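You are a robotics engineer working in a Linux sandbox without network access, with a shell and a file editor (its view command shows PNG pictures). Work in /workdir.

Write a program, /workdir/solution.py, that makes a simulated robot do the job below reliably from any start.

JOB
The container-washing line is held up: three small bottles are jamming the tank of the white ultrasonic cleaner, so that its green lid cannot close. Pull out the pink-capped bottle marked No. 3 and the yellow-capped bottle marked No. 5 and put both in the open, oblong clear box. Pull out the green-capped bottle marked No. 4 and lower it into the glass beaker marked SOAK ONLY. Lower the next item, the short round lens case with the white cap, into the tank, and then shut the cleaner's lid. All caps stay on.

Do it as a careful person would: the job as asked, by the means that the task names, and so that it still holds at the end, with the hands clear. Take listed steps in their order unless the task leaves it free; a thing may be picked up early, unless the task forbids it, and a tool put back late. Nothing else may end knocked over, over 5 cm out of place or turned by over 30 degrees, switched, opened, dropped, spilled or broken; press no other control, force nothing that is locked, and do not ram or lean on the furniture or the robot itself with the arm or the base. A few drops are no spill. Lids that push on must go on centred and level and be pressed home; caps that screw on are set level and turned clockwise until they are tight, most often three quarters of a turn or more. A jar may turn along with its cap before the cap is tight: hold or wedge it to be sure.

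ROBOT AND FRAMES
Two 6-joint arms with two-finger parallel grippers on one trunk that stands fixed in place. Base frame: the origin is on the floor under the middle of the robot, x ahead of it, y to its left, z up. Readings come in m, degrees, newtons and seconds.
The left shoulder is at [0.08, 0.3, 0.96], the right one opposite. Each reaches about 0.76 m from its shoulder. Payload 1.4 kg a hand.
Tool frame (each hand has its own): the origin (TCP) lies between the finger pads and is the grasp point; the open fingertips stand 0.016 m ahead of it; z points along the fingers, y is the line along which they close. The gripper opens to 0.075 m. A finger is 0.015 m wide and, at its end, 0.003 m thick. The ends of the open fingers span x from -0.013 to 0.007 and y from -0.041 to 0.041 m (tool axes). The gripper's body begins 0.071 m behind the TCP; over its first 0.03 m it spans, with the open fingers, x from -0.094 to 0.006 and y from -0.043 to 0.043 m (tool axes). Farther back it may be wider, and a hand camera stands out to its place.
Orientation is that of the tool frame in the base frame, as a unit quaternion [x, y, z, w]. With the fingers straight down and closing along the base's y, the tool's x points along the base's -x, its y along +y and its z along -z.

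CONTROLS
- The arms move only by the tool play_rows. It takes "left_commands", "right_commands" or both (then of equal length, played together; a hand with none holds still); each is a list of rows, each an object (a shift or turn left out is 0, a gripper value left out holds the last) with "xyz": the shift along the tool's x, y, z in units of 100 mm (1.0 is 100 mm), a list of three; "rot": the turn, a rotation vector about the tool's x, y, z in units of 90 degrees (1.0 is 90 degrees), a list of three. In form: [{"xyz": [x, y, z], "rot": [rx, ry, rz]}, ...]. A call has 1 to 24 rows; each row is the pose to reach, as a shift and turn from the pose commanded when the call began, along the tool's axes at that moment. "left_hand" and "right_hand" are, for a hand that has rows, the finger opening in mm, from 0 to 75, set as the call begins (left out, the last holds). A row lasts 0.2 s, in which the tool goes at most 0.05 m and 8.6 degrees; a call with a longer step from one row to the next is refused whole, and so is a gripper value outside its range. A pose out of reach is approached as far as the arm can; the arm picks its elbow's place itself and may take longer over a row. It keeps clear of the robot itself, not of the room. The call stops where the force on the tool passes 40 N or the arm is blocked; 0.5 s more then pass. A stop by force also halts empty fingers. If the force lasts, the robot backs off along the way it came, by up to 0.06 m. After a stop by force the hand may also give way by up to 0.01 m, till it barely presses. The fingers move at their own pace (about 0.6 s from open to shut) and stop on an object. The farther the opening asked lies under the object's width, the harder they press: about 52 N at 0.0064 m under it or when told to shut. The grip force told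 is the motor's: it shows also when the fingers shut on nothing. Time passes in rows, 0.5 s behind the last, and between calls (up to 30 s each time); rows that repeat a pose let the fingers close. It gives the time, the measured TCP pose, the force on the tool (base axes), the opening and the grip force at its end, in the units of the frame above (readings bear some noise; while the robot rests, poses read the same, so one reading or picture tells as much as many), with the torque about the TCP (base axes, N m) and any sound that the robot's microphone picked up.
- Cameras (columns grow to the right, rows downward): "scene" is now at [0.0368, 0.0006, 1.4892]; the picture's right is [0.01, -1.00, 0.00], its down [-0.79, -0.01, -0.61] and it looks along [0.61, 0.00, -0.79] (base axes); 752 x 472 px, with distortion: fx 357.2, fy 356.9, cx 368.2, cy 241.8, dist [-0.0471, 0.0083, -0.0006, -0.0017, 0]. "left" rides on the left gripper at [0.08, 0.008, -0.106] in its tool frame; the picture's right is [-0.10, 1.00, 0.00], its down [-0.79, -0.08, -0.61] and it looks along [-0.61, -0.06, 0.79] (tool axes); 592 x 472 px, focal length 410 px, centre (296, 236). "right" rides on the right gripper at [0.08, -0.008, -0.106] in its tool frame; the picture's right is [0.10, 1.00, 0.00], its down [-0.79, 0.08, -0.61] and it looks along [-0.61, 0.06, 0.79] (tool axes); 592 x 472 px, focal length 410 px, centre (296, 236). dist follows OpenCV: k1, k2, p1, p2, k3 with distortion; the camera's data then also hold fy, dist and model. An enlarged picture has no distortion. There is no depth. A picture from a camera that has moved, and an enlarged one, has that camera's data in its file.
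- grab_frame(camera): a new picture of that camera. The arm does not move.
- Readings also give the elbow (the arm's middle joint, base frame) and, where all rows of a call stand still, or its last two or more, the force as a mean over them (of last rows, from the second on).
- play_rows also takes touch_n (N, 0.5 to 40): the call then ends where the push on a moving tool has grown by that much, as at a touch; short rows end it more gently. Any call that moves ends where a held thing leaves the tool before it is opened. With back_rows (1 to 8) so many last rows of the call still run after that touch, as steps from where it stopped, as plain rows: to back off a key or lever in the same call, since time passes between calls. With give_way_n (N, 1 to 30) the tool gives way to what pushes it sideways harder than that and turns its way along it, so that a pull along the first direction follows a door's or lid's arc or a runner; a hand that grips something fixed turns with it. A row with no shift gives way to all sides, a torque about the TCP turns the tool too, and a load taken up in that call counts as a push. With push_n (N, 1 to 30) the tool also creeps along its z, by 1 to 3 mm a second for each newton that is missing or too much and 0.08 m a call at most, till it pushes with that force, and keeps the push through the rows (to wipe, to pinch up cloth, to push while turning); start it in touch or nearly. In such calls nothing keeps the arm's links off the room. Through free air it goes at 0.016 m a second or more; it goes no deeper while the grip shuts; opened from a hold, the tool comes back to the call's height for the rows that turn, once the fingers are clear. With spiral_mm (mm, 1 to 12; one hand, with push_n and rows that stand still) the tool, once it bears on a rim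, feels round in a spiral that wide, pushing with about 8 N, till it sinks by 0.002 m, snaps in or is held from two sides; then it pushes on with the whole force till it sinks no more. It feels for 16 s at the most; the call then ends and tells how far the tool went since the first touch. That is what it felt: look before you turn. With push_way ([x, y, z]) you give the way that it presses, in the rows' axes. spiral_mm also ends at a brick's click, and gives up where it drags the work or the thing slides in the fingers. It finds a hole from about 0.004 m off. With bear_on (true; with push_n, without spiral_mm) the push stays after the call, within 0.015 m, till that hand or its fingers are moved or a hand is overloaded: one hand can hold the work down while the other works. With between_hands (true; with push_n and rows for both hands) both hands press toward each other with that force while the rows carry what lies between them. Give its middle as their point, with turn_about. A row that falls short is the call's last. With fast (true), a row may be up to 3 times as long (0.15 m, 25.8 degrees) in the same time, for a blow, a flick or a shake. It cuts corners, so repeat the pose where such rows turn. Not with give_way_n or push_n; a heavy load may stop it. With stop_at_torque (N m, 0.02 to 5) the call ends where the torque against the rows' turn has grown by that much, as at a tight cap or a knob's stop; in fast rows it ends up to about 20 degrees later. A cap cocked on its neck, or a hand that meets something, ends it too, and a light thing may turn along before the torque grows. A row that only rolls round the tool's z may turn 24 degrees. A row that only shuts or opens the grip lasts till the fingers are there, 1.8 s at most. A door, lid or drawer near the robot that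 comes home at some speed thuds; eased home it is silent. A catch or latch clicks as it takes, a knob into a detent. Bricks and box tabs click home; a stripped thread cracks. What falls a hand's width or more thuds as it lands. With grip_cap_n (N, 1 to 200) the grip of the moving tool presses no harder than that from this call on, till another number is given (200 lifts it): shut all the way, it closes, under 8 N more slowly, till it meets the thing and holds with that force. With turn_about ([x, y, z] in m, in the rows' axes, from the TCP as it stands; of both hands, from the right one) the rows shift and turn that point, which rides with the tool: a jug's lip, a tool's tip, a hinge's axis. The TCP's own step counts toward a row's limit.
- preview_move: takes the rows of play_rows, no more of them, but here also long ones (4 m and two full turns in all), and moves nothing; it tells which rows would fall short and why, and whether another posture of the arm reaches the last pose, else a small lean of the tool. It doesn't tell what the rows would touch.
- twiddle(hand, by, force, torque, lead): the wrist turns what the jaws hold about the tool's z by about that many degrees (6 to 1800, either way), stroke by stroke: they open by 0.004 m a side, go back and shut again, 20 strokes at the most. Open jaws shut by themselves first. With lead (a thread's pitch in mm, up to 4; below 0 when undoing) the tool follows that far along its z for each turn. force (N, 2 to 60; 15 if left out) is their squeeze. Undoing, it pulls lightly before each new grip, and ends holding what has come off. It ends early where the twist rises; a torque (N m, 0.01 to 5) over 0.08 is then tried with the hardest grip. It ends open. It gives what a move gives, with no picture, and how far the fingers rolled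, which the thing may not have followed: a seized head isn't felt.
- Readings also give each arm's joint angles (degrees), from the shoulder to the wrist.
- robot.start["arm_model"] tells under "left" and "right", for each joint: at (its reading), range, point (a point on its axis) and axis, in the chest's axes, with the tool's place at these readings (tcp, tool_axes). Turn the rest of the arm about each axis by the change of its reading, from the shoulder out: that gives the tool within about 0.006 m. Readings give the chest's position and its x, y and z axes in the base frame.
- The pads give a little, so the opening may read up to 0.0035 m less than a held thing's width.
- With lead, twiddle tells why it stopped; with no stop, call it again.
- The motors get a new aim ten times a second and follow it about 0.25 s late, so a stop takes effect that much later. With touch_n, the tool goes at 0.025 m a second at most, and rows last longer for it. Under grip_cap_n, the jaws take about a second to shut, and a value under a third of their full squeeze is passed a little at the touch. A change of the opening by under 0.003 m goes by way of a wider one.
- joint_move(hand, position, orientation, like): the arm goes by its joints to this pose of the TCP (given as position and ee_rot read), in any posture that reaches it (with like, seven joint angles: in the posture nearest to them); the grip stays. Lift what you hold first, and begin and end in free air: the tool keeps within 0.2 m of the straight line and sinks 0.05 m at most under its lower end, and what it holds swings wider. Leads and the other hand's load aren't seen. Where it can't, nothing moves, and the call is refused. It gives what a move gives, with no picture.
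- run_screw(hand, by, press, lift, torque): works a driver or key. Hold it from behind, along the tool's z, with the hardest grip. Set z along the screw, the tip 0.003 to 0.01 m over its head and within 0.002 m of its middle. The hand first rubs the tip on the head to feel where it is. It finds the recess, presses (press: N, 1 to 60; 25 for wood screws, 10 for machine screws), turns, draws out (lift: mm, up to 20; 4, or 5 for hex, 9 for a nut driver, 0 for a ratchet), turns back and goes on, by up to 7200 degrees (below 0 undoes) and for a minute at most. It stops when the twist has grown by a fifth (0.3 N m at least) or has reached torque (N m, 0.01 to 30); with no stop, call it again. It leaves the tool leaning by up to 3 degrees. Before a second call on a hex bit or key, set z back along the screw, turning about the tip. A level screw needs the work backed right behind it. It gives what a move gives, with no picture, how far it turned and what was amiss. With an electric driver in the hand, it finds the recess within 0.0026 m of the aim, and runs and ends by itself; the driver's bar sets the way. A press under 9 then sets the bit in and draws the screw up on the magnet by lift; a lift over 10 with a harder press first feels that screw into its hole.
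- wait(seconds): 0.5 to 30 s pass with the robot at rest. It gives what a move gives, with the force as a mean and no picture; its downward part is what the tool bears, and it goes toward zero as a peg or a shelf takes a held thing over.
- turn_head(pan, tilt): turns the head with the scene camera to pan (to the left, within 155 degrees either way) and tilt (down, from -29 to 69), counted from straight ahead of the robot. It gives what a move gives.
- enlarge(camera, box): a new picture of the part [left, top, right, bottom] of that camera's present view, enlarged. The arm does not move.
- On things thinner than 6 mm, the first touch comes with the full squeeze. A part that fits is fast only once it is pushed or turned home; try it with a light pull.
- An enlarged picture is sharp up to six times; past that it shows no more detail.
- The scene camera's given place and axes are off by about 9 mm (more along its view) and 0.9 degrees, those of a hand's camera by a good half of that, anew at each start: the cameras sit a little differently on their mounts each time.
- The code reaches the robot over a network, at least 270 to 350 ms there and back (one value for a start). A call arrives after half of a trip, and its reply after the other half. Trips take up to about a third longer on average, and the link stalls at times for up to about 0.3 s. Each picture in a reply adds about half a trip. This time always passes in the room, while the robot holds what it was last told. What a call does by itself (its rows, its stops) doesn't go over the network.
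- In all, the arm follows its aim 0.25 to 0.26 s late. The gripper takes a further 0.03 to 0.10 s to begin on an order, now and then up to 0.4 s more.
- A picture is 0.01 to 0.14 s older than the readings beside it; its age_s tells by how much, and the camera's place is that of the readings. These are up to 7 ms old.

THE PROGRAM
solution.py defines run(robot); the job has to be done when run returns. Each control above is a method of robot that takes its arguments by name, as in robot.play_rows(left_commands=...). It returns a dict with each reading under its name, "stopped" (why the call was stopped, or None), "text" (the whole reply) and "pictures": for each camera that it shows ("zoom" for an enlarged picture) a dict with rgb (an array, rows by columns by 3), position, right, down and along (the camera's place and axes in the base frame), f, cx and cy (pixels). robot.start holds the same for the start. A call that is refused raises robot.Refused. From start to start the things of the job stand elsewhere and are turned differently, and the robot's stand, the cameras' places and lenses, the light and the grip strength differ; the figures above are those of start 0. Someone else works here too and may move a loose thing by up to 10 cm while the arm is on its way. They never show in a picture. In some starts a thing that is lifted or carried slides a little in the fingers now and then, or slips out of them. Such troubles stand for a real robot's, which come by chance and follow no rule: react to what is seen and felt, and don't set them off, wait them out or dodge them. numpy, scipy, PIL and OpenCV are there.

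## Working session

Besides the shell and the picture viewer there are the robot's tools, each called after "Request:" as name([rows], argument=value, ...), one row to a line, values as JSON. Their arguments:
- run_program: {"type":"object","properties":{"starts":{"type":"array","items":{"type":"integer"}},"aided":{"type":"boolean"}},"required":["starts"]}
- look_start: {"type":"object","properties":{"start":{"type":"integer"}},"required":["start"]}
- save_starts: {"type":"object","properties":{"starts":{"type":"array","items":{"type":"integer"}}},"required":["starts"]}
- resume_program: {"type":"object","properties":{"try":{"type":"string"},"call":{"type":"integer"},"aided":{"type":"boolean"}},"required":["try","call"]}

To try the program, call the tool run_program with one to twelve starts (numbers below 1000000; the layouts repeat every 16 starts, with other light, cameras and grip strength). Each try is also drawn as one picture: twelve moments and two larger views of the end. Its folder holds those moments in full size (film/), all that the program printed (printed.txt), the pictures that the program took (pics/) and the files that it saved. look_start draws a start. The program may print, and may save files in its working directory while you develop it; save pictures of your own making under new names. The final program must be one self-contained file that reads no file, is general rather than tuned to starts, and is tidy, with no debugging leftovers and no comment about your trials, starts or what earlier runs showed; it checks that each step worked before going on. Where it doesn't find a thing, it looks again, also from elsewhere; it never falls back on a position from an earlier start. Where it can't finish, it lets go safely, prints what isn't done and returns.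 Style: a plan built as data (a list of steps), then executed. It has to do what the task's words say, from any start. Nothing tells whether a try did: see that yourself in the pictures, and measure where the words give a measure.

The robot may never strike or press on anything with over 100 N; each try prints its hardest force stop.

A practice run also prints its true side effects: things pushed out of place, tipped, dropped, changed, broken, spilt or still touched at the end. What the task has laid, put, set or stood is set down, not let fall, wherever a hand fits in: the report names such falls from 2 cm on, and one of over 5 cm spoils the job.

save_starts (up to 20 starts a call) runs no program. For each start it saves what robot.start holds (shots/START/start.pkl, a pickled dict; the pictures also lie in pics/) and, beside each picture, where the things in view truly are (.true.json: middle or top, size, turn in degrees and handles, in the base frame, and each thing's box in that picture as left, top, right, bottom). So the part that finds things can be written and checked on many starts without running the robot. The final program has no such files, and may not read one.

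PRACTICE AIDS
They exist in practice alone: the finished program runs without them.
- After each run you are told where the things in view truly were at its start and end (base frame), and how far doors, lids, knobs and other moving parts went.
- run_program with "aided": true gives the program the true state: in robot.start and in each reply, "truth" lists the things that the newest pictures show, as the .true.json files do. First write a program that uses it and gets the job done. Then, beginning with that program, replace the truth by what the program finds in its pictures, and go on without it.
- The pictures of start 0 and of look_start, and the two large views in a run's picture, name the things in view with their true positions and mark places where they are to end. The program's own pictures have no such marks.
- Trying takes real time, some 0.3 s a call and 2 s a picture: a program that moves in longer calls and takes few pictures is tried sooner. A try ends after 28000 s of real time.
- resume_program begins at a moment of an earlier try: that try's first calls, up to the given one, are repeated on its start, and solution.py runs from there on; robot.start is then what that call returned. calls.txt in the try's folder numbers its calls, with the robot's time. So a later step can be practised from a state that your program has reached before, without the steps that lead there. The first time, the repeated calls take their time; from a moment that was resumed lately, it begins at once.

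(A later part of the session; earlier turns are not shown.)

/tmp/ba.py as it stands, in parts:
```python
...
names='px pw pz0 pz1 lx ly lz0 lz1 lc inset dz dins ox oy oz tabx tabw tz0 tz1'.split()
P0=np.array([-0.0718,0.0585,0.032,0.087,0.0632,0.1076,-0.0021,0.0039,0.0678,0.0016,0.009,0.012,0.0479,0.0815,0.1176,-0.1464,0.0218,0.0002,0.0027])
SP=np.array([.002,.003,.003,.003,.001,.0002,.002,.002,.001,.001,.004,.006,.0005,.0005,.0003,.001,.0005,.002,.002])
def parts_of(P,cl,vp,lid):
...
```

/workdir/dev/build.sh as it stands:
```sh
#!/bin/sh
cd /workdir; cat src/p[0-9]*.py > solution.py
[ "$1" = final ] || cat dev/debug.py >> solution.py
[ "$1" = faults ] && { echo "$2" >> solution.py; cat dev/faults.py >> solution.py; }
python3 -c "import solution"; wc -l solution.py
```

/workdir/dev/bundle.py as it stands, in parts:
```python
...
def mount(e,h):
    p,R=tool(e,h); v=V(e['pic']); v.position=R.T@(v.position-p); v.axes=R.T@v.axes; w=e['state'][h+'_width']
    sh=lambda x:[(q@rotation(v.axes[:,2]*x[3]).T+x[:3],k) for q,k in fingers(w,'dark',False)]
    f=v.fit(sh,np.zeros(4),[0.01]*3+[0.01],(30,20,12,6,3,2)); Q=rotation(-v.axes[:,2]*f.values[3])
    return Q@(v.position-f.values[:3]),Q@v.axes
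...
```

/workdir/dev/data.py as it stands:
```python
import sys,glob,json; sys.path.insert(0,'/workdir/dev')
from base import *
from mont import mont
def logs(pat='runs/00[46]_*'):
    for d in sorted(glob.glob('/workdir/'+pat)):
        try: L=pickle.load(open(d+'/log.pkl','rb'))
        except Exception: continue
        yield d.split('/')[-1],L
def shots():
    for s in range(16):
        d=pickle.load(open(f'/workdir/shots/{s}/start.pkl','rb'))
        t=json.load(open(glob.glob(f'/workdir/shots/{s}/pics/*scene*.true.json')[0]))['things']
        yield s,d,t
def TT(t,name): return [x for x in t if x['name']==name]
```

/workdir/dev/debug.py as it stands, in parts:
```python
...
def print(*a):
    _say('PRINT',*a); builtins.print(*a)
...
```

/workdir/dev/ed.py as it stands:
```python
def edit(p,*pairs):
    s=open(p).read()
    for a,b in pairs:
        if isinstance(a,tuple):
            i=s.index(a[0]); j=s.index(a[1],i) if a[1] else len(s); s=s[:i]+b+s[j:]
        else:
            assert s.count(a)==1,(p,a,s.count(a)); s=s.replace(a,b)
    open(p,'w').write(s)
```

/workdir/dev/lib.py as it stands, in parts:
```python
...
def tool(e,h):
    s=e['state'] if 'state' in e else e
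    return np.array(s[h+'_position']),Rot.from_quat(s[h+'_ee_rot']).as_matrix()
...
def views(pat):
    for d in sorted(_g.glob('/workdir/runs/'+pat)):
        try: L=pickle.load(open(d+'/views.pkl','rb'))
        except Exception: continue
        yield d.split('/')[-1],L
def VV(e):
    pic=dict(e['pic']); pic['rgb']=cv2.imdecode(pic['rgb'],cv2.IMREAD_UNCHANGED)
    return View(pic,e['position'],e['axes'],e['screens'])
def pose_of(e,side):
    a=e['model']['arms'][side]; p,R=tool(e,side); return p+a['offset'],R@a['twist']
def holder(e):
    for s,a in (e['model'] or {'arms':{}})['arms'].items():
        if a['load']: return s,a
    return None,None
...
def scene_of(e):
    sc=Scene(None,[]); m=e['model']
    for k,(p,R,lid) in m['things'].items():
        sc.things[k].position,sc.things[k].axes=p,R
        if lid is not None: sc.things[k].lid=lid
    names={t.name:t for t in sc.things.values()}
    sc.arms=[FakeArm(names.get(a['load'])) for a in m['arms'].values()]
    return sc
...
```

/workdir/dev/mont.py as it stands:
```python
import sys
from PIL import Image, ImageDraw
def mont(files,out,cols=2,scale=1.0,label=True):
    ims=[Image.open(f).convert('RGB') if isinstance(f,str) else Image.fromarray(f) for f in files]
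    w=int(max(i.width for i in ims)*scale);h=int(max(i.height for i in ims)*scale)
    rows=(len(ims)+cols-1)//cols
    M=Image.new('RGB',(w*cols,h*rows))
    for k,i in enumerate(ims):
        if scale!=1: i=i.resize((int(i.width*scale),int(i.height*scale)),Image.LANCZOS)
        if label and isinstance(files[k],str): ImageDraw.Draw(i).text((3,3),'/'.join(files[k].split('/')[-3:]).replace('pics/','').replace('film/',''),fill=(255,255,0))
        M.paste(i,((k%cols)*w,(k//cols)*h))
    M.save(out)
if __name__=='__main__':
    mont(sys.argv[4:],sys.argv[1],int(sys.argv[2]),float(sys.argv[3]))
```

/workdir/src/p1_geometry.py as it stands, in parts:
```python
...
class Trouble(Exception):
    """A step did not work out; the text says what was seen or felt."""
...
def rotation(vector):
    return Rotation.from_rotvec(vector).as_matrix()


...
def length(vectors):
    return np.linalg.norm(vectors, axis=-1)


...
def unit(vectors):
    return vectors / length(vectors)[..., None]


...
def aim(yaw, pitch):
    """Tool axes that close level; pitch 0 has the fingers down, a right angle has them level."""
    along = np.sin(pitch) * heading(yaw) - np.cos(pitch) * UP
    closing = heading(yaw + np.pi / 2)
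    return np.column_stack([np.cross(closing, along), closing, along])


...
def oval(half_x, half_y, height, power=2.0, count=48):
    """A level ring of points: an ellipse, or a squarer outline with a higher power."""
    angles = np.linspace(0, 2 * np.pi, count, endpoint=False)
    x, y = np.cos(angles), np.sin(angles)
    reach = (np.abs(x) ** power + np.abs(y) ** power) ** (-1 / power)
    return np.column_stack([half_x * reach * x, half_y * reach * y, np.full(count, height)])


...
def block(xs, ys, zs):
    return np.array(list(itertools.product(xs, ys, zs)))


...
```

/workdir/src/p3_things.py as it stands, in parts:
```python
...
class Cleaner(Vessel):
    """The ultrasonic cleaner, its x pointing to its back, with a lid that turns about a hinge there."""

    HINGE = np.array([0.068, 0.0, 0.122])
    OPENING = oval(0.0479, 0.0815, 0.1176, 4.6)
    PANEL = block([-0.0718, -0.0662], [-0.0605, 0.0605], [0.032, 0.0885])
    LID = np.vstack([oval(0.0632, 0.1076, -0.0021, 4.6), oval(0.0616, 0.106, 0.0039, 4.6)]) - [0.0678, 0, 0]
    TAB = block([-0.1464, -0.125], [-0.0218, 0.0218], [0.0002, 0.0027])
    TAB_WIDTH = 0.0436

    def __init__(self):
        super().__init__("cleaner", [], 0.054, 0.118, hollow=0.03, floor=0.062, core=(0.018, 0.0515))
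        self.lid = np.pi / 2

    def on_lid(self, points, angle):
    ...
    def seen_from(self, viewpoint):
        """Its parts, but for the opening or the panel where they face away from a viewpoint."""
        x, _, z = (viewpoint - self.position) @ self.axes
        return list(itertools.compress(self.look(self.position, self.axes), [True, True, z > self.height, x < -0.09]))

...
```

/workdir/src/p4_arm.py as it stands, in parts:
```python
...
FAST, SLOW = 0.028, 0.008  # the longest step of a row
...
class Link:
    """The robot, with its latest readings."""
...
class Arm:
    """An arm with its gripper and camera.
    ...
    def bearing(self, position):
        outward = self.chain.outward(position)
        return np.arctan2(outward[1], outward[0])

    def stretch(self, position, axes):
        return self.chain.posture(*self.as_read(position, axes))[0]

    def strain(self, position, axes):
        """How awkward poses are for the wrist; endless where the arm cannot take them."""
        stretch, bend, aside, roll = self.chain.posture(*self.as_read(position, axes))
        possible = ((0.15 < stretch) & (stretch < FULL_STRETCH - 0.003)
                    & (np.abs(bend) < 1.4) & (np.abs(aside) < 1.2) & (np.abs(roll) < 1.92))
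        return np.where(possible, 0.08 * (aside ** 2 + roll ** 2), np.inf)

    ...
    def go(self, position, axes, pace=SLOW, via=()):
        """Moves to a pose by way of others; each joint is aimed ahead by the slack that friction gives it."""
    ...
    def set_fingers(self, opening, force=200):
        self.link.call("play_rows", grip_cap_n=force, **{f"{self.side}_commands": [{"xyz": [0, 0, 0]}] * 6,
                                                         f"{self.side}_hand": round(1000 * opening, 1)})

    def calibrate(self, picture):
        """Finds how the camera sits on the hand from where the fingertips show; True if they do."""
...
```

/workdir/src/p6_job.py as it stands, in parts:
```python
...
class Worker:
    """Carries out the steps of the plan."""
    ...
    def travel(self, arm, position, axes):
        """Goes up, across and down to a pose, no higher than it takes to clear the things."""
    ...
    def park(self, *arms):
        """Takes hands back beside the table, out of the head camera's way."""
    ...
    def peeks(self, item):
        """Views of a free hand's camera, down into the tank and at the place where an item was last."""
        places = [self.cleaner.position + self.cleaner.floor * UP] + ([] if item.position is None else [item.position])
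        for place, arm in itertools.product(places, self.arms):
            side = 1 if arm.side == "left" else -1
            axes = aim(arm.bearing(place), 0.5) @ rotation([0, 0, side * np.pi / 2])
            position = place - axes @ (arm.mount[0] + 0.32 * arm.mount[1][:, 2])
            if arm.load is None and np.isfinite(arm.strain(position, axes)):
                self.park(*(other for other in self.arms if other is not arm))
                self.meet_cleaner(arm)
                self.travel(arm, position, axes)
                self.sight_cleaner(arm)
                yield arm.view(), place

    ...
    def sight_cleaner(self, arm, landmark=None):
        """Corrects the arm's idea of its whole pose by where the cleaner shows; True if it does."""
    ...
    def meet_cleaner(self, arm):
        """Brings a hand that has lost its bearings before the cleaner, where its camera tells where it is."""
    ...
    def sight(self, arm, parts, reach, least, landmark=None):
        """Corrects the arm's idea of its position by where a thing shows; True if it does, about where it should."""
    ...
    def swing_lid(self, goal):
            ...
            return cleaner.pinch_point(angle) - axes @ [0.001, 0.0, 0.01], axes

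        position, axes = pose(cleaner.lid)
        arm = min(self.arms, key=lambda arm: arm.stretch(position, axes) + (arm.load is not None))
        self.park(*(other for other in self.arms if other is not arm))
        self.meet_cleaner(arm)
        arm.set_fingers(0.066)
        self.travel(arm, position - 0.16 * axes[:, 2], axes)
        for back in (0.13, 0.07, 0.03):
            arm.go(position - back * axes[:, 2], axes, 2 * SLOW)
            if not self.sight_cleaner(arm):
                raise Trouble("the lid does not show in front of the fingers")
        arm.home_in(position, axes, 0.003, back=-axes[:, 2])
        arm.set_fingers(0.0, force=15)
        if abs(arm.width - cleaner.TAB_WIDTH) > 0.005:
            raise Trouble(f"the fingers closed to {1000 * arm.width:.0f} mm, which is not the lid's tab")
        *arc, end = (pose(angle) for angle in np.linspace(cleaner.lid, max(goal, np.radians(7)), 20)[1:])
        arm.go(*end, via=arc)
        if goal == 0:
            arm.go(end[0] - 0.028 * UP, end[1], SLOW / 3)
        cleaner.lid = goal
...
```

View /tmp/m.png

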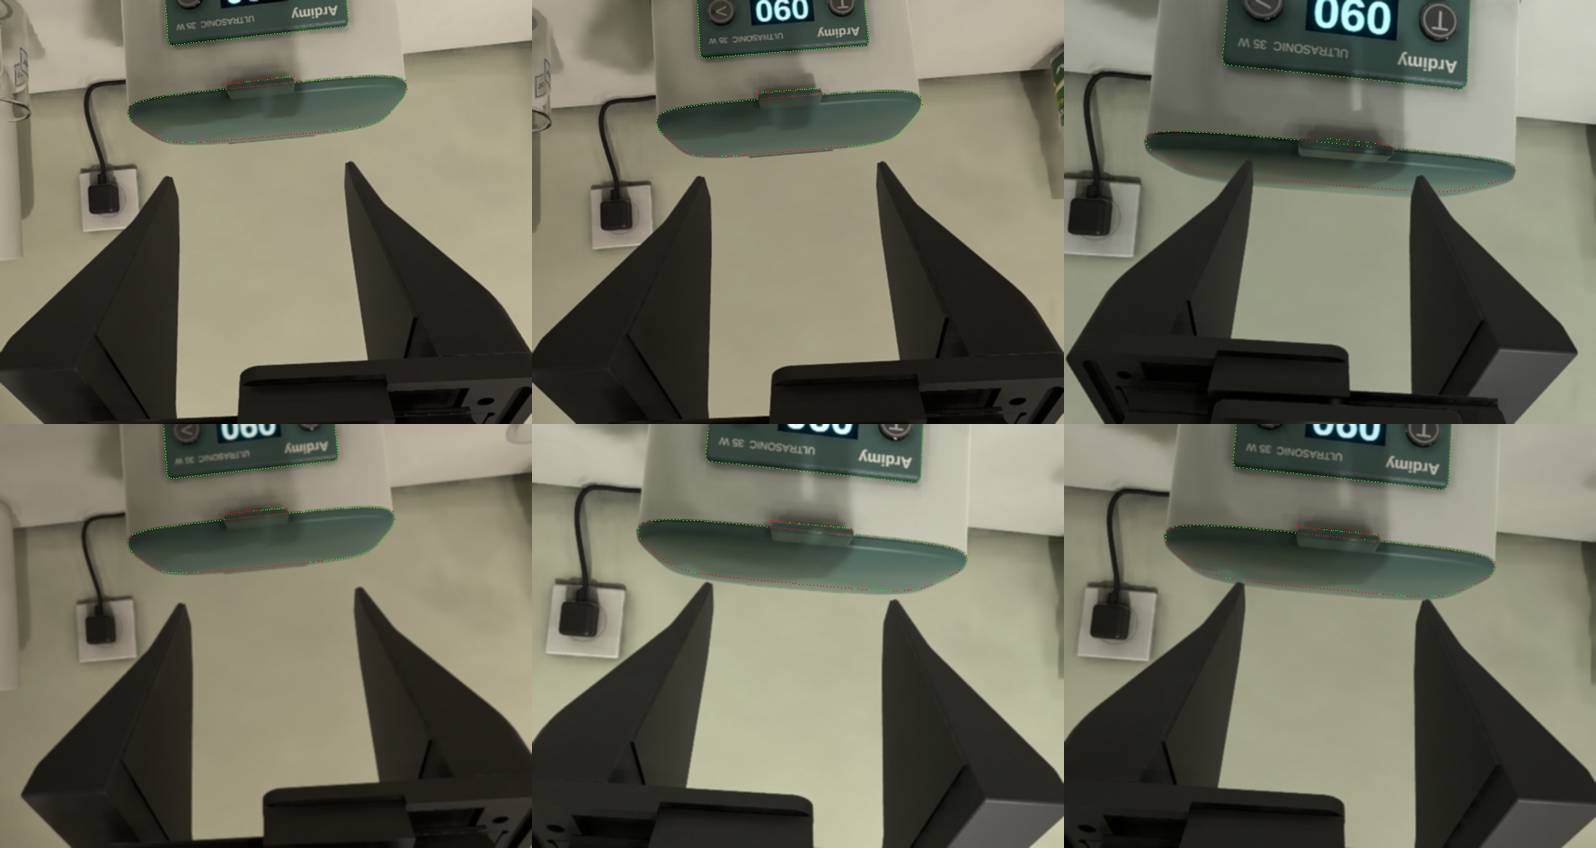

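```bash
cd /workdir && sed -i 's/^SP=np.array(\[.002,.003,.003,/SP=np.array([.002,.003,.0001,/; s/0.0016,0.009,0.012,/0.0016,0.002,0.012,/; s/.001,.001,.004,.006,/.001,.001,.00001,.00001,/' /tmp/ba.py && python3 /tmp/ba.py && cat > /tmp/cmp.py <<'E'
import sys; sys.path.insert(0,'/workdir/dev')
from lib import *
OLD=(Cleaner.LID,Cleaner.PANEL)
NEW=(np.vstack([oval(0.0637, 0.1077, -0.001, 4.6), oval(0.0623, 0.1063, 0.0042, 4.6)]) - [0.0678, 0, 0], block([-0.072, -0.0662], [-0.06, 0.06], [0.032, 0.088]))
class A:
    def __init__(s,e,side):
        s.e,s.side=e,side; a=e['model']['arms'][side]; s.sighted=a['sighted']; s.offset=a['offset']; s.load=None; s.ch=None
    def view(s): return VV(s.e)
    def pose(s): return pose_of(s.e,s.side)
    may_be_off_by=Arm.may_be_off_by
    def correct(s,c): s.ch=c
import __main__
qs={}
_b=best
def best(f):
    r=_b(f); qs['q']=r.quality; return r
rows={'shut':[],'lid':[],'pick':[]}; head=[]
for pat in ('025*','023*'):
  for name,L in views(pat):
    n={'shut':0,'lid':0,'pick':0}
    for i,e in enumerate(L):
        if 'sight_cleaner' in e['tag'] and holder(e)[0] is None:
            sc=scene_of(e); kind='shut' if sc.cleaner.lid<0.1 else 'lid' if 'swing' in e['tag'] else 'pick'
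            n[kind]+=1
            if n[kind]>(4 if kind=='shut' else 3): continue
            side=min(('left','right'),key=lambda s:length(pose_of(e,s)[0]-e['position']))
            out=[]
            for M in (OLD,NEW):
                Cleaner.LID,Cleaner.PANEL=M
                w=Worker.__new__(Worker); w.scene=sc; w.cleaner=sc.cleaner; a=A(e,side); w.sight_cleaner(a)
                out.append(np.r_[qs['q'],(np.r_[1000*(a.offset+a.ch[:3]),np.degrees(a.ch[3:6])] if a.ch is not None else [np.nan]*6)])
            rows[kind].append(out)
            if kind=='shut': print(name,i,np.round(out[0],1),np.round(out[1],1),round(out[0][0],2),round(out[1][0],2))
for k,r in rows.items():
    r=np.array(r); print(k,len(r),'q',np.nanmean(r[:,:,0],0),'min',np.nanmin(r[:,:,0],0),'diff',np.nanmean(r[:,1,1:]-r[:,0,1:],0),np.nanstd(r[:,1,1:]-r[:,0,1:],0))
E
time python3 /tmp/cmp.py
```

```text
{'px': -0.0714, 'pw': 0.0597, 'pz0': 0.032, 'pz1': 0.088, 'lx': 0.0636, 'ly': 0.1076, 'lz0': -0.0012, 'lz1': 0.002, 'lc': 0.0676, 'inset': 0.001, 'dz': 0.002, 'dins': 0.012, 'ox': 0.048, 'oy': 0.0814, 'oz': 0.1176, 'tabx': -0.1467, 'tabw': 0.0219, 'tz0': 0.0014, 'tz1': 0.0016}
shut [0.68 0.61 0.61 0.54 0.71 0.62 0.72 0.53 0.61 0.69 0.77 0.64 0.69 0.6  0.59 0.67 0.6  0.6  0.62 0.73 0.62]
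head [0.85 0.78 0.81 0.79 0.82 0.83 0.78 0.71]
open [0.8  0.   0.82 0.82 0.81 0.75 0.78 0.77 0.85 0.75 0.78 0.81 0.8  0.85 0.83 0.75]Traceback (most recent call last):
  File "/tmp/cmp.py", line 31, in <module>
    out.append(np.r_[qs['q'],(np.r_[1000*(a.offset+a.ch[:3]),np.degrees(a.ch[3:6])] if a.ch is not None else [np.nan]*6)])
                     ~~^^^^^
KeyError: 'q'

real	0m1.526s
user	0m1.676s
sys	0m0.052s
```

```bash
cd /workdir && sed -i 's/^import __main__/import lib/; s/^rows={.shut/lib.best=best\nrows={'"'"'shut/' /tmp/cmp.py && sed -i 's/oval(0.0637, 0.1077, -0.001, 4.6), oval(0.0623, 0.1063, 0.0042, 4.6)/oval(0.0636, 0.1076, -0.0011, 4.6), oval(0.0624, 0.1064, 0.0032, 4.6)/; s/block(\[-0.072, -0.0662\], \[-0.06, 0.06\], \[0.032, 0.088\])/block([-0.0716, -0.0662], [-0.0598, 0.0598], [0.032, 0.088])/' /tmp/cmp.py && time python3 /tmp/cmp.py
```

```text
025_start208 103 [  0.6 -10.8  -0.5  -5.7   0.3  -2.6   0.5] [  0.6 -16.9   8.3   0.4  -0.4  -1.4  -1.2] 0.65 0.65
025_start208 104 [  0.6 -11.3   2.8  -3.2  -0.7  -0.3  -1.8] [  0.6 -25.    9.9  -3.1  -1.   -3.2  -3.1] 0.57 0.6
025_start208 105 [  0.6 -18.    3.6  -6.5  -0.6  -7.2  -1.6] [  0.6 -26.2  10.5  -3.3  -0.8  -6.2  -2.3] 0.56 0.6
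025_start208 114 [ 0.5 -5.4 13.4 -0.9 -1.6 -2.8 -7.4] [  0.5 -19.8  21.4  -0.4  -1.2  -5.1  -6.7] 0.52 0.54
025_start210 79 [ 0.7 -7.9 11.  -4.9 -1.  -1.2 -1.2] [  0.7 -11.7   6.7   0.7  -0.9   0.   -0.7] 0.66 0.71
025_start210 80 [ 0.6 -9.9 14.8 -6.8 -0.4 -1.5 -1.6] [  0.6 -15.3  11.8  -3.   -0.5  -0.6  -1.5] 0.58 0.61
025_start210 81 [  0.6 -18.4   8.  -10.    0.2  -7.1  -0.1] [  0.6 -25.8  10.6  -7.2   0.2  -6.1   0.1] 0.58 0.62
025_start210 90 [ 0.7 -7.6  0.3 -6.1 -3.  -1.8  6.8] [  0.6 -14.6   9.   -2.4  -4.7  -1.2   2.3] 0.67 0.64
025_start211 79 [  0.6  -2.3  -0.1 -13.7   0.2  -2.    1.4] [ 0.7 -6.   7.1 -8.9 -0.3 -1.  -0.1] 0.63 0.66
025_start211 80 [  0.6  -0.5   2.4 -12.3  -0.8  -0.4  -1.9] [  0.6 -16.2   7.  -12.4  -0.8  -3.7  -2.1] 0.57 0.62
025_start211 81 [  0.5  -2.3   0.1 -12.1   0.1  -3.    0.5] [  0.6 -12.4  10.6  -9.1  -1.1  -3.1  -3. ] 0.54 0.56
025_start215 88 [  0.6   3.   12.  -15.7  -1.5  -2.1  -2.3] [ 0.7 -1.2  6.3 -6.7 -1.4  0.1 -1.6] 0.64 0.66
025_start215 89 [  0.6   1.5  13.4 -14.5   0.3  -0.1  -0.5] [ 0.5 -6.7 10.3 -8.7 -0.1  1.  -1.1] 0.55 0.54
025_start215 90 [  0.5  -7.2   4.5 -17.4  -0.   -7.7  -0.6] [  0.6 -14.8   7.6 -14.8  -0.1  -6.9  -0.6] 0.52 0.56
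025_start215 99 [  0.6   2.8  -1.  -13.4  -0.1  -0.4   6.5] [ 0.6 -2.3  0.8 -8.8 -1.3  1.   3.8] 0.57 0.6
shut 15 q [0.586  0.6106] min [0.5201 0.5355] diff [-8.0329  3.5538  3.6903 -0.374   0.2577 -0.9865] [3.7391 5.1689 2.3607 0.5797 1.6293 1.5073]
lid 36 q [0.7821 0.7791] min [0.7431 0.7381] diff [ 0.651  -0.0336 -0.0084 -0.0283 -0.2922  0.0108] [0.2562 0.1508 0.2364 0.0433 0.2402 0.0868]
pick 36 q [0.7663 0.7658] min [0.6213 0.6207] diff [-0.4144 -0.2964 -0.0704  0.0016 -0.0541  0.2586] [0.2169 0.2268 0.2014 0.0752 0.105  0.098 ]
real	1m0.346s
user	1m0.326s
sys	0m0.188s
```

```bash
cd /workdir && cat > /tmp/cmp2.py <<'E'
import sys; sys.path.insert(0,'/workdir/dev')
from lib import *
import lib
Cleaner.LID,Cleaner.PANEL=(np.vstack([oval(0.0636, 0.1076, -0.0011, 4.6), oval(0.0624, 0.1064, 0.0032, 4.6)]) - [0.0678, 0, 0], block([-0.0716, -0.0662], [-0.0598, 0.0598], [0.032, 0.088]))
class A(Arm):
    def __init__(s,e,side):
        s.e,s.side=e,side; a=e['model']['arms'][side]; s.sighted=a['sighted']; s.offset=a['offset']; s.twist=a['twist']; s.mount=a['mount']; s.load=None
    def picture(s):
        pic=dict(s.e['pic']); pic['rgb']=cv2.imdecode(pic['rgb'],cv2.IMREAD_UNCHANGED); return pic
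    def reading(s): return tool(s.e,s.side)
    @property
    def width(s): return s.e['state'][s.side+'_width']
qs={}; _b=best
def best(f):
    r=_b(f); qs['q']=r.quality; return r
lib.best=best
for pat in ('025*','023*'):
  for name,L in views(pat):
    n=0
    for i,e in enumerate(L[:-2]):
        if all(x['tag']=='sight_cleaner<swing_lid' for x in L[i:i+3]):
            sc=scene_of(e); n+=1
            if n>3: break
            side=min(('left','right'),key=lambda s:length(pose_of(e,s)[0]-e['position']))
            w=Worker.__new__(Worker); w.scene=sc; w.cleaner=sc.cleaner; txt=''
            for mode in (0,1):
                a=A(e,side); 
                for k in range(3):
                    a.e=L[i+k]
                    ok=w.sight_cleaner(a) if k==0 or mode==0 else w.sight(a,sc.cleaner.seen_from(a.pose()[0]-0.1*a.pose()[1][:,2]),0.004,0.4)
                    if k or not mode: txt+=' %s%.2f %s'%('' if ok else 'X',qs['q'],np.round(1000*a.offset).astype(int).tolist())
                txt+=' |'
            print(name[9:],i,'%2.0f'%np.degrees(sc.cleaner.lid),txt)
E
time python3 /tmp/cmp2.py
```

```text
208 89 88  0.74 [-13, 5, 3] 0.78 [-13, 5, 3] 0.81 [-13, 5, 2] | 0.79 [-14, 5, 3] 0.82 [-13, 5, 2] |
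208 103 -0  0.65 [-17, 8, 0] 0.59 [-17, 9, 2] 0.60 [-26, 11, -3] | 0.59 [-17, 7, 2] 0.55 [-17, 7, 3] |
208 115 -0  0.70 [-17, 11, 1] 0.62 [-18, 10, 1] 0.55 [-24, 11, 0] | 0.55 [-16, 9, 3] 0.47 [-13, 6, 2] |
210 65 89  0.75 [-8, 11, -4] 0.79 [-8, 11, -6] 0.78 [-9, 12, -7] | 0.79 [-8, 11, -6] 0.78 [-8, 12, -7] |
210 79  0  0.71 [-12, 7, 1] 0.61 [-15, 11, -3] 0.62 [-26, 10, -7] | 0.55 [-11, 8, -1] 0.54 [-13, 8, -1] |
210 91  0  0.75 [-11, 6, 0] 0.63 [-15, 10, -2] 0.66 [-22, 9, -6] | 0.58 [-12, 7, -1] 0.58 [-14, 7, -2] |
211 65 88  0.75 [3, 0, -12] 0.78 [3, 1, -11] 0.81 [3, 2, -11] | 0.79 [2, 1, -12] 0.82 [2, 1, -12] |
211 79 -0  0.66 [-6, 7, -9] 0.62 [-15, 10, -12] 0.56 [-12, 11, -9] | 0.58 [-7, 5, -7] 0.54 [-7, 5, -6] |
211 117 92  0.74 [4, -1, -9] 0.78 [4, 1, -10] 0.78 [3, 2, -11] | 0.79 [4, 0, -10] 0.76 [4, 1, -10] |
215 74 88  0.77 [5, 13, -10] 0.80 [5, 12, -13] 0.80 [4, 12, -14] | 0.78 [4, 13, -12] 0.76 [4, 12, -14] |
215 88 -0  0.66 [-1, 6, -7] 0.57 [-17, 8, -15] 0.56 [-14, 6, -15] | 0.49 [-4, 7, -7] 0.44 [-1, 5, -8] |
215 100 -0  0.69 [-2, 3, -6] 0.58 [-5, 8, -9] 0.56 [-16, 8, -15] | 0.51 [-3, 6, -7] X0.40 [-3, 6, -7] |
194 101 89  0.75 [-1, -13, -6] 0.79 [-1, -15, -6] 0.79 [-1, -16, -7] | 0.79 [-1, -15, -6] 0.79 [-1, -15, -7] |
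195 88 88  0.75 [-3, 10, -8] 0.78 [-3, 11, -10] 0.78 [-3, 12, -11] | 0.78 [-3, 11, -9] 0.82 [-3, 12, -10] |
196 89 88  0.76 [4, -5, -18] 0.80 [5, -6, -19] 0.81 [3, -5, -20] | 0.79 [4, -5, -19] 0.73 [3, -5, -20] |
200 88 88  0.75 [7, 1, -11] 0.79 [7, 2, -13] 0.80 [6, 2, -14] | 0.78 [7, 2, -13] 0.75 [6, 3, -13] |
203 88 88  0.74 [-9, 0, -5] 0.79 [-9, 0, -6] 0.80 [-10, 0, -7] | 0.79 [-9, 1, -6] 0.80 [-10, 0, -6] |
205 88 89  0.76 [1, 19, -13] 0.79 [1, 19, -14] 0.80 [1, 20, -15] | 0.79 [1, 19, -15] 0.79 [1, 20, -15] |
206 90 88  0.75 [-6, 14, -5] 0.79 [-5, 15, -4] 0.78 [-6, 16, -5] | 0.80 [-6, 15, -5] 0.77 [-6, 16, -6] |
207 90 88  0.74 [0, -14, -10] 0.78 [0, -13, -11] 0.84 [0, -14, -12] | 0.75 [0, -14, -11] 0.81 [1, -14, -12] |
real	0m24.401s
user	0m24.360s
sys	0m0.228s
```

```bash
cd /workdir && python3 - <<'E'
import sys; sys.path.insert(0,'dev')
from ed import edit
edit('src/p3_things.py',
("PANEL = block([-0.0718, -0.0662], [-0.0605, 0.0605], [0.032, 0.0885])","PANEL = block([-0.0716, -0.0662], [-0.0598, 0.0598], [0.032, 0.088])"),
("LID = np.vstack([oval(0.0632, 0.1076, -0.0021, 4.6), oval(0.0616, 0.106, 0.0039, 4.6)]) - [0.0678, 0, 0]","LID = np.vstack([oval(0.0636, 0.1076, -0.0011, 4.6), oval(0.0624, 0.1064, 0.0032, 4.6)]) - [0.0678, 0, 0]"))
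edit('src/p6_job.py',
("""        for back in (0.13, 0.07, 0.03):
            arm.go(position - back * axes[:, 2], axes, 2 * SLOW)
            if not self.sight_cleaner(arm):
                raise Trouble("the lid does not show in front of the fingers")
""","""        parts = cleaner.seen_from(position - 0.15 * axes[:, 2])
        for back in (0.13, 0.07, 0.03):  # from near, too little of the cleaner shows to tell how the hand is turned
            arm.go(position - back * axes[:, 2], axes, 2 * SLOW)
            if not (self.sight_cleaner(arm) if back > 0.1 else self.sight(arm, parts, 0.004, 0.35)):
                raise Trouble("the lid does not show in front of the fingers")
"""),
("""            position = place - axes @ (arm.mount[0] + 0.32 * arm.mount[1][:, 2])
""","""            position = place - axes @ (arm.mount[0] + arm.mount[1] @ [0, -0.04, 0.32])
"""),
("""                self.park(*(other for other in self.arms if other is not arm))
                self.meet_cleaner(arm)
                self.travel(arm, position, axes)
""","""                self.park(*(other for other in self.arms if other is not arm))
                arm.set_fingers(0.075)
                self.meet_cleaner(arm)
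                self.travel(arm, position, axes)
"""))
E
grep -n "blind" runs/025_start21[01]/trace.txt | head -3; python3 - <<'E'
import sys; sys.path.insert(0,'/workdir/dev')
from lib import *
from mont import mont
fs=[]
for name,L in views('025_start21[01]'):
    for i,e in enumerate(L):
        if e['tag'].startswith('peeks'): fs.append(f'/workdir/runs/{name}/ov/{i:03d}.jpg')
mont(fs[:8],'/tmp/m.png',4,0.7,label=False); print(fs)
E
```

```text
runs/025_start210/trace.txt:2:   0.0 PRINT fault planned blind case 6 0.0
runs/025_start210/trace.txt:188: 449.4 PRINT fault blind lens case
runs/025_start210/trace.txt:189: 449.4 PRINT fault blind lens caseTraceback (most recent call last):
  File "<stdin>", line 8, in <module>
  File "/workdir/dev/mont.py", line 5, in mont
    w=int(max(i.width for i in ims)*scale);h=int(max(i.height for i in ims)*scale)
          ~~~^^^^^^^^^^^^^^^^^^^^^^
ValueError: max() iterable argument is empty
```

View /tmp/m.png

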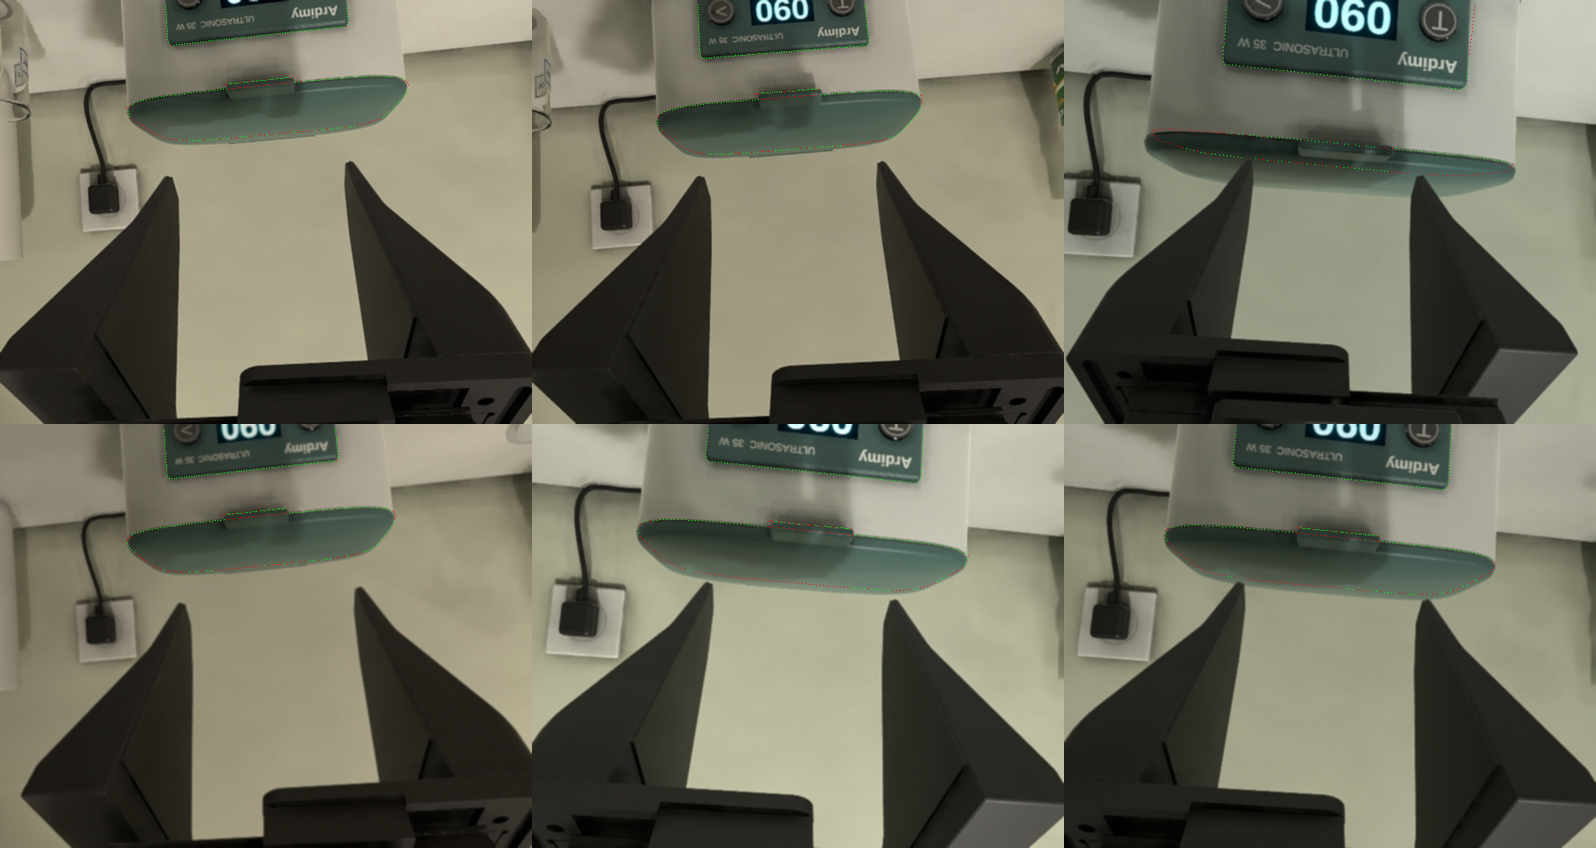

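```bash
cd /workdir && sed -n 186,196p runs/025_start210/trace.txt | cut -c1-170; cat > /tmp/pk.py <<'E'
import sys; sys.path.insert(0,'/workdir/dev')
from lib import *
st=pickle.load(open('/workdir/shots/0/start.pkl','rb'))
class R: start=st
link=Link(R); arms=[Arm(link,s) for s in('left','right')]
for a in arms: a.calibrate(st['pictures'][a.side])
for place in ([0.6,0.04,0.862],[0.65,0.04,0.862],[0.65,-0.01,0.862],[0.65,-0.06,0.862],[0.66,0.0,0.862]):
  place=np.array(place)
  for a in arms:
    side=1 if a.side=='left' else -1; out=[]
    for pitch in (0.5,0.7,0.9,1.1):
      for roll in (np.pi/2,1.2):
        axes=aim(a.bearing(place),pitch)@rotation([0,0,side*roll])
        position=place-axes@(a.mount[0]+a.mount[1]@[0,-0.04,0.32])
        ray=unit(place-position-axes@a.mount[0])
        out.append('%.1f/%.1f %s s%.2f v%.0f'%(pitch,roll,'ok' if np.isfinite(a.strain(position,axes)) else '--',a.stretch(position,axes),np.degrees(np.arccos(-ray[2]))))
    print(place[:2],a.side[0],' | '.join(out))
E
python3 /tmp/pk.py
```

```text
 449.4   go right [ 0.27 -0.42  1.  ] yaw -25 pitch 25 err [-1.9  1.   2.8] w 0.0433 call 225
 449.4 find cleaner True v105 q0.85 [ 0.637  -0.0492  0.8   ] err [-15.0, 11.0, 0.0] tilt 0/0 lid 92.2 0.2s
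 449.4 PRINT fault blind lens case
 449.4 PRINT fault blind lens case
 452.0 PRINT fault blind lens case
 454.1 PRINT fault blind lens case
 456.1 PRINT Trouble (lower the lens case into the tank): the lens case is not to be seen
 456.1 find cleaner True v111 q0.85 [ 0.637  -0.0491  0.8   ] err [-15.0, 11.0, 0.0] tilt 0/0 lid 92.2 0.1s
 456.1 find clear box True v112 q0.83 [0.4896 0.2091 0.8   ] err [-16.0, 9.0, 1.0] tilt 0/0  0.1s
 456.1 find beaker True v113 q0.72 [ 0.5132 -0.2387  0.8   ] err [-8.0, 9.0, 1.0] tilt 0/0  0.0s
 456.1 find lens case True v114 q0.77 [ 0.6399 -0.0332  0.862 ] err [-12.0, 11.0, 0.0] tilt 0/0  0.3s
[0.6  0.04] l 0.5/1.6 ok s0.47 v39 | 0.5/1.2 ok s0.46 v47 | 0.7/1.6 ok s0.39 v46 | 0.7/1.2 ok s0.38 v55 | 0.9/1.6 ok s0.31 v55 | 0.9/1.2 ok s0.30 v65 | 1.1/1.6 ok s0.24 v64 | 1.1/1.2 ok s0.23 v75
[0.6  0.04] r 0.5/1.6 -- s0.51 v39 | 0.5/1.2 ok s0.50 v46 | 0.7/1.6 ok s0.43 v46 | 0.7/1.2 ok s0.42 v55 | 0.9/1.6 ok s0.35 v55 | 0.9/1.2 ok s0.34 v65 | 1.1/1.6 ok s0.28 v64 | 1.1/1.2 ok s0.27 v75
[0.65 0.04] l 0.5/1.6 -- s0.51 v39 | 0.5/1.2 ok s0.50 v47 | 0.7/1.6 ok s0.43 v46 | 0.7/1.2 ok s0.42 v55 | 0.9/1.6 ok s0.35 v55 | 0.9/1.2 ok s0.34 v65 | 1.1/1.6 ok s0.28 v64 | 1.1/1.2 ok s0.27 v75
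[0.65 0.04] r 0.5/1.6 -- s0.55 v39 | 0.5/1.2 -- s0.53 v46 | 0.7/1.6 ok s0.47 v46 | 0.7/1.2 ok s0.45 v55 | 0.9/1.6 ok s0.39 v55 | 0.9/1.2 ok s0.37 v65 | 1.1/1.6 ok s0.32 v64 | 1.1/1.2 ok s0.31 v75
[ 0.65 -0.01] l 0.5/1.6 -- s0.53 v39 | 0.5/1.2 -- s0.51 v47 | 0.7/1.6 ok s0.45 v46 | 0.7/1.2 ok s0.43 v55 | 0.9/1.6 ok s0.37 v55 | 0.9/1.2 ok s0.36 v65 | 1.1/1.6 ok s0.30 v64 | 1.1/1.2 ok s0.29 v75
[ 0.65 -0.01] r 0.5/1.6 -- s0.53 v39 | 0.5/1.2 -- s0.51 v46 | 0.7/1.6 ok s0.45 v46 | 0.7/1.2 ok s0.43 v55 | 0.9/1.6 ok s0.37 v55 | 0.9/1.2 ok s0.35 v65 | 1.1/1.6 ok s0.30 v64 | 1.1/1.2 ok s0.29 v75
[ 0.65 -0.06] l 0.5/1.6 -- s0.55 v39 | 0.5/1.2 -- s0.54 v47 | 0.7/1.6 ok s0.47 v46 | 0.7/1.2 ok s0.46 v55 | 0.9/1.6 ok s0.39 v55 | 0.9/1.2 ok s0.38 v65 | 1.1/1.6 ok s0.33 v64 | 1.1/1.2 ok s0.32 v75
[ 0.65 -0.06] r 0.5/1.6 -- s0.51 v39 | 0.5/1.2 ok s0.50 v46 | 0.7/1.6 ok s0.43 v46 | 0.7/1.2 ok s0.41 v55 | 0.9/1.6 ok s0.35 v55 | 0.9/1.2 ok s0.34 v65 | 1.1/1.6 ok s0.28 v64 | 1.1/1.2 ok s0.27 v75
[0.66 0.  ] l 0.5/1.6 -- s0.53 v39 | 0.5/1.2 -- s0.52 v47 | 0.7/1.6 ok s0.45 v46 | 0.7/1.2 ok s0.44 v55 | 0.9/1.6 ok s0.38 v55 | 0.9/1.2 ok s0.36 v65 | 1.1/1.6 ok s0.31 v64 | 1.1/1.2 ok s0.30 v75
[0.66 0.  ] r 0.5/1.6 -- s0.54 v39 | 0.5/1.2 -- s0.53 v46 | 0.7/1.6 ok s0.46 v46 | 0.7/1.2 ok s0.44 v55 | 0.9/1.6 ok s0.38 v55 | 0.9/1.2 ok s0.37 v65 | 1.1/1.6 ok s0.31 v64 | 1.1/1.2 ok s0.30 v75
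```

```bash
cd /workdir && python3 - <<'E'
import sys; sys.path.insert(0,'dev')
from ed import edit
edit('src/p6_job.py',
("for place, arm in itertools.product(places, self.arms):","for place, arm in itertools.product(places, self.arms):"),
("axes = aim(arm.bearing(place), 0.5) @ rotation([0, 0, side * np.pi / 2])","axes = aim(arm.bearing(place), 0.66) @ rotation([0, 0, side * np.pi / 2])"))
E
dev/build.sh faults "FAULTS=[[('lid','case')],[('blind','case'),('blind','case'),('blind','pink')]]; ROWS=16; TILTS=[0]; SALT=1"
```

```text
1718 solution.py
```

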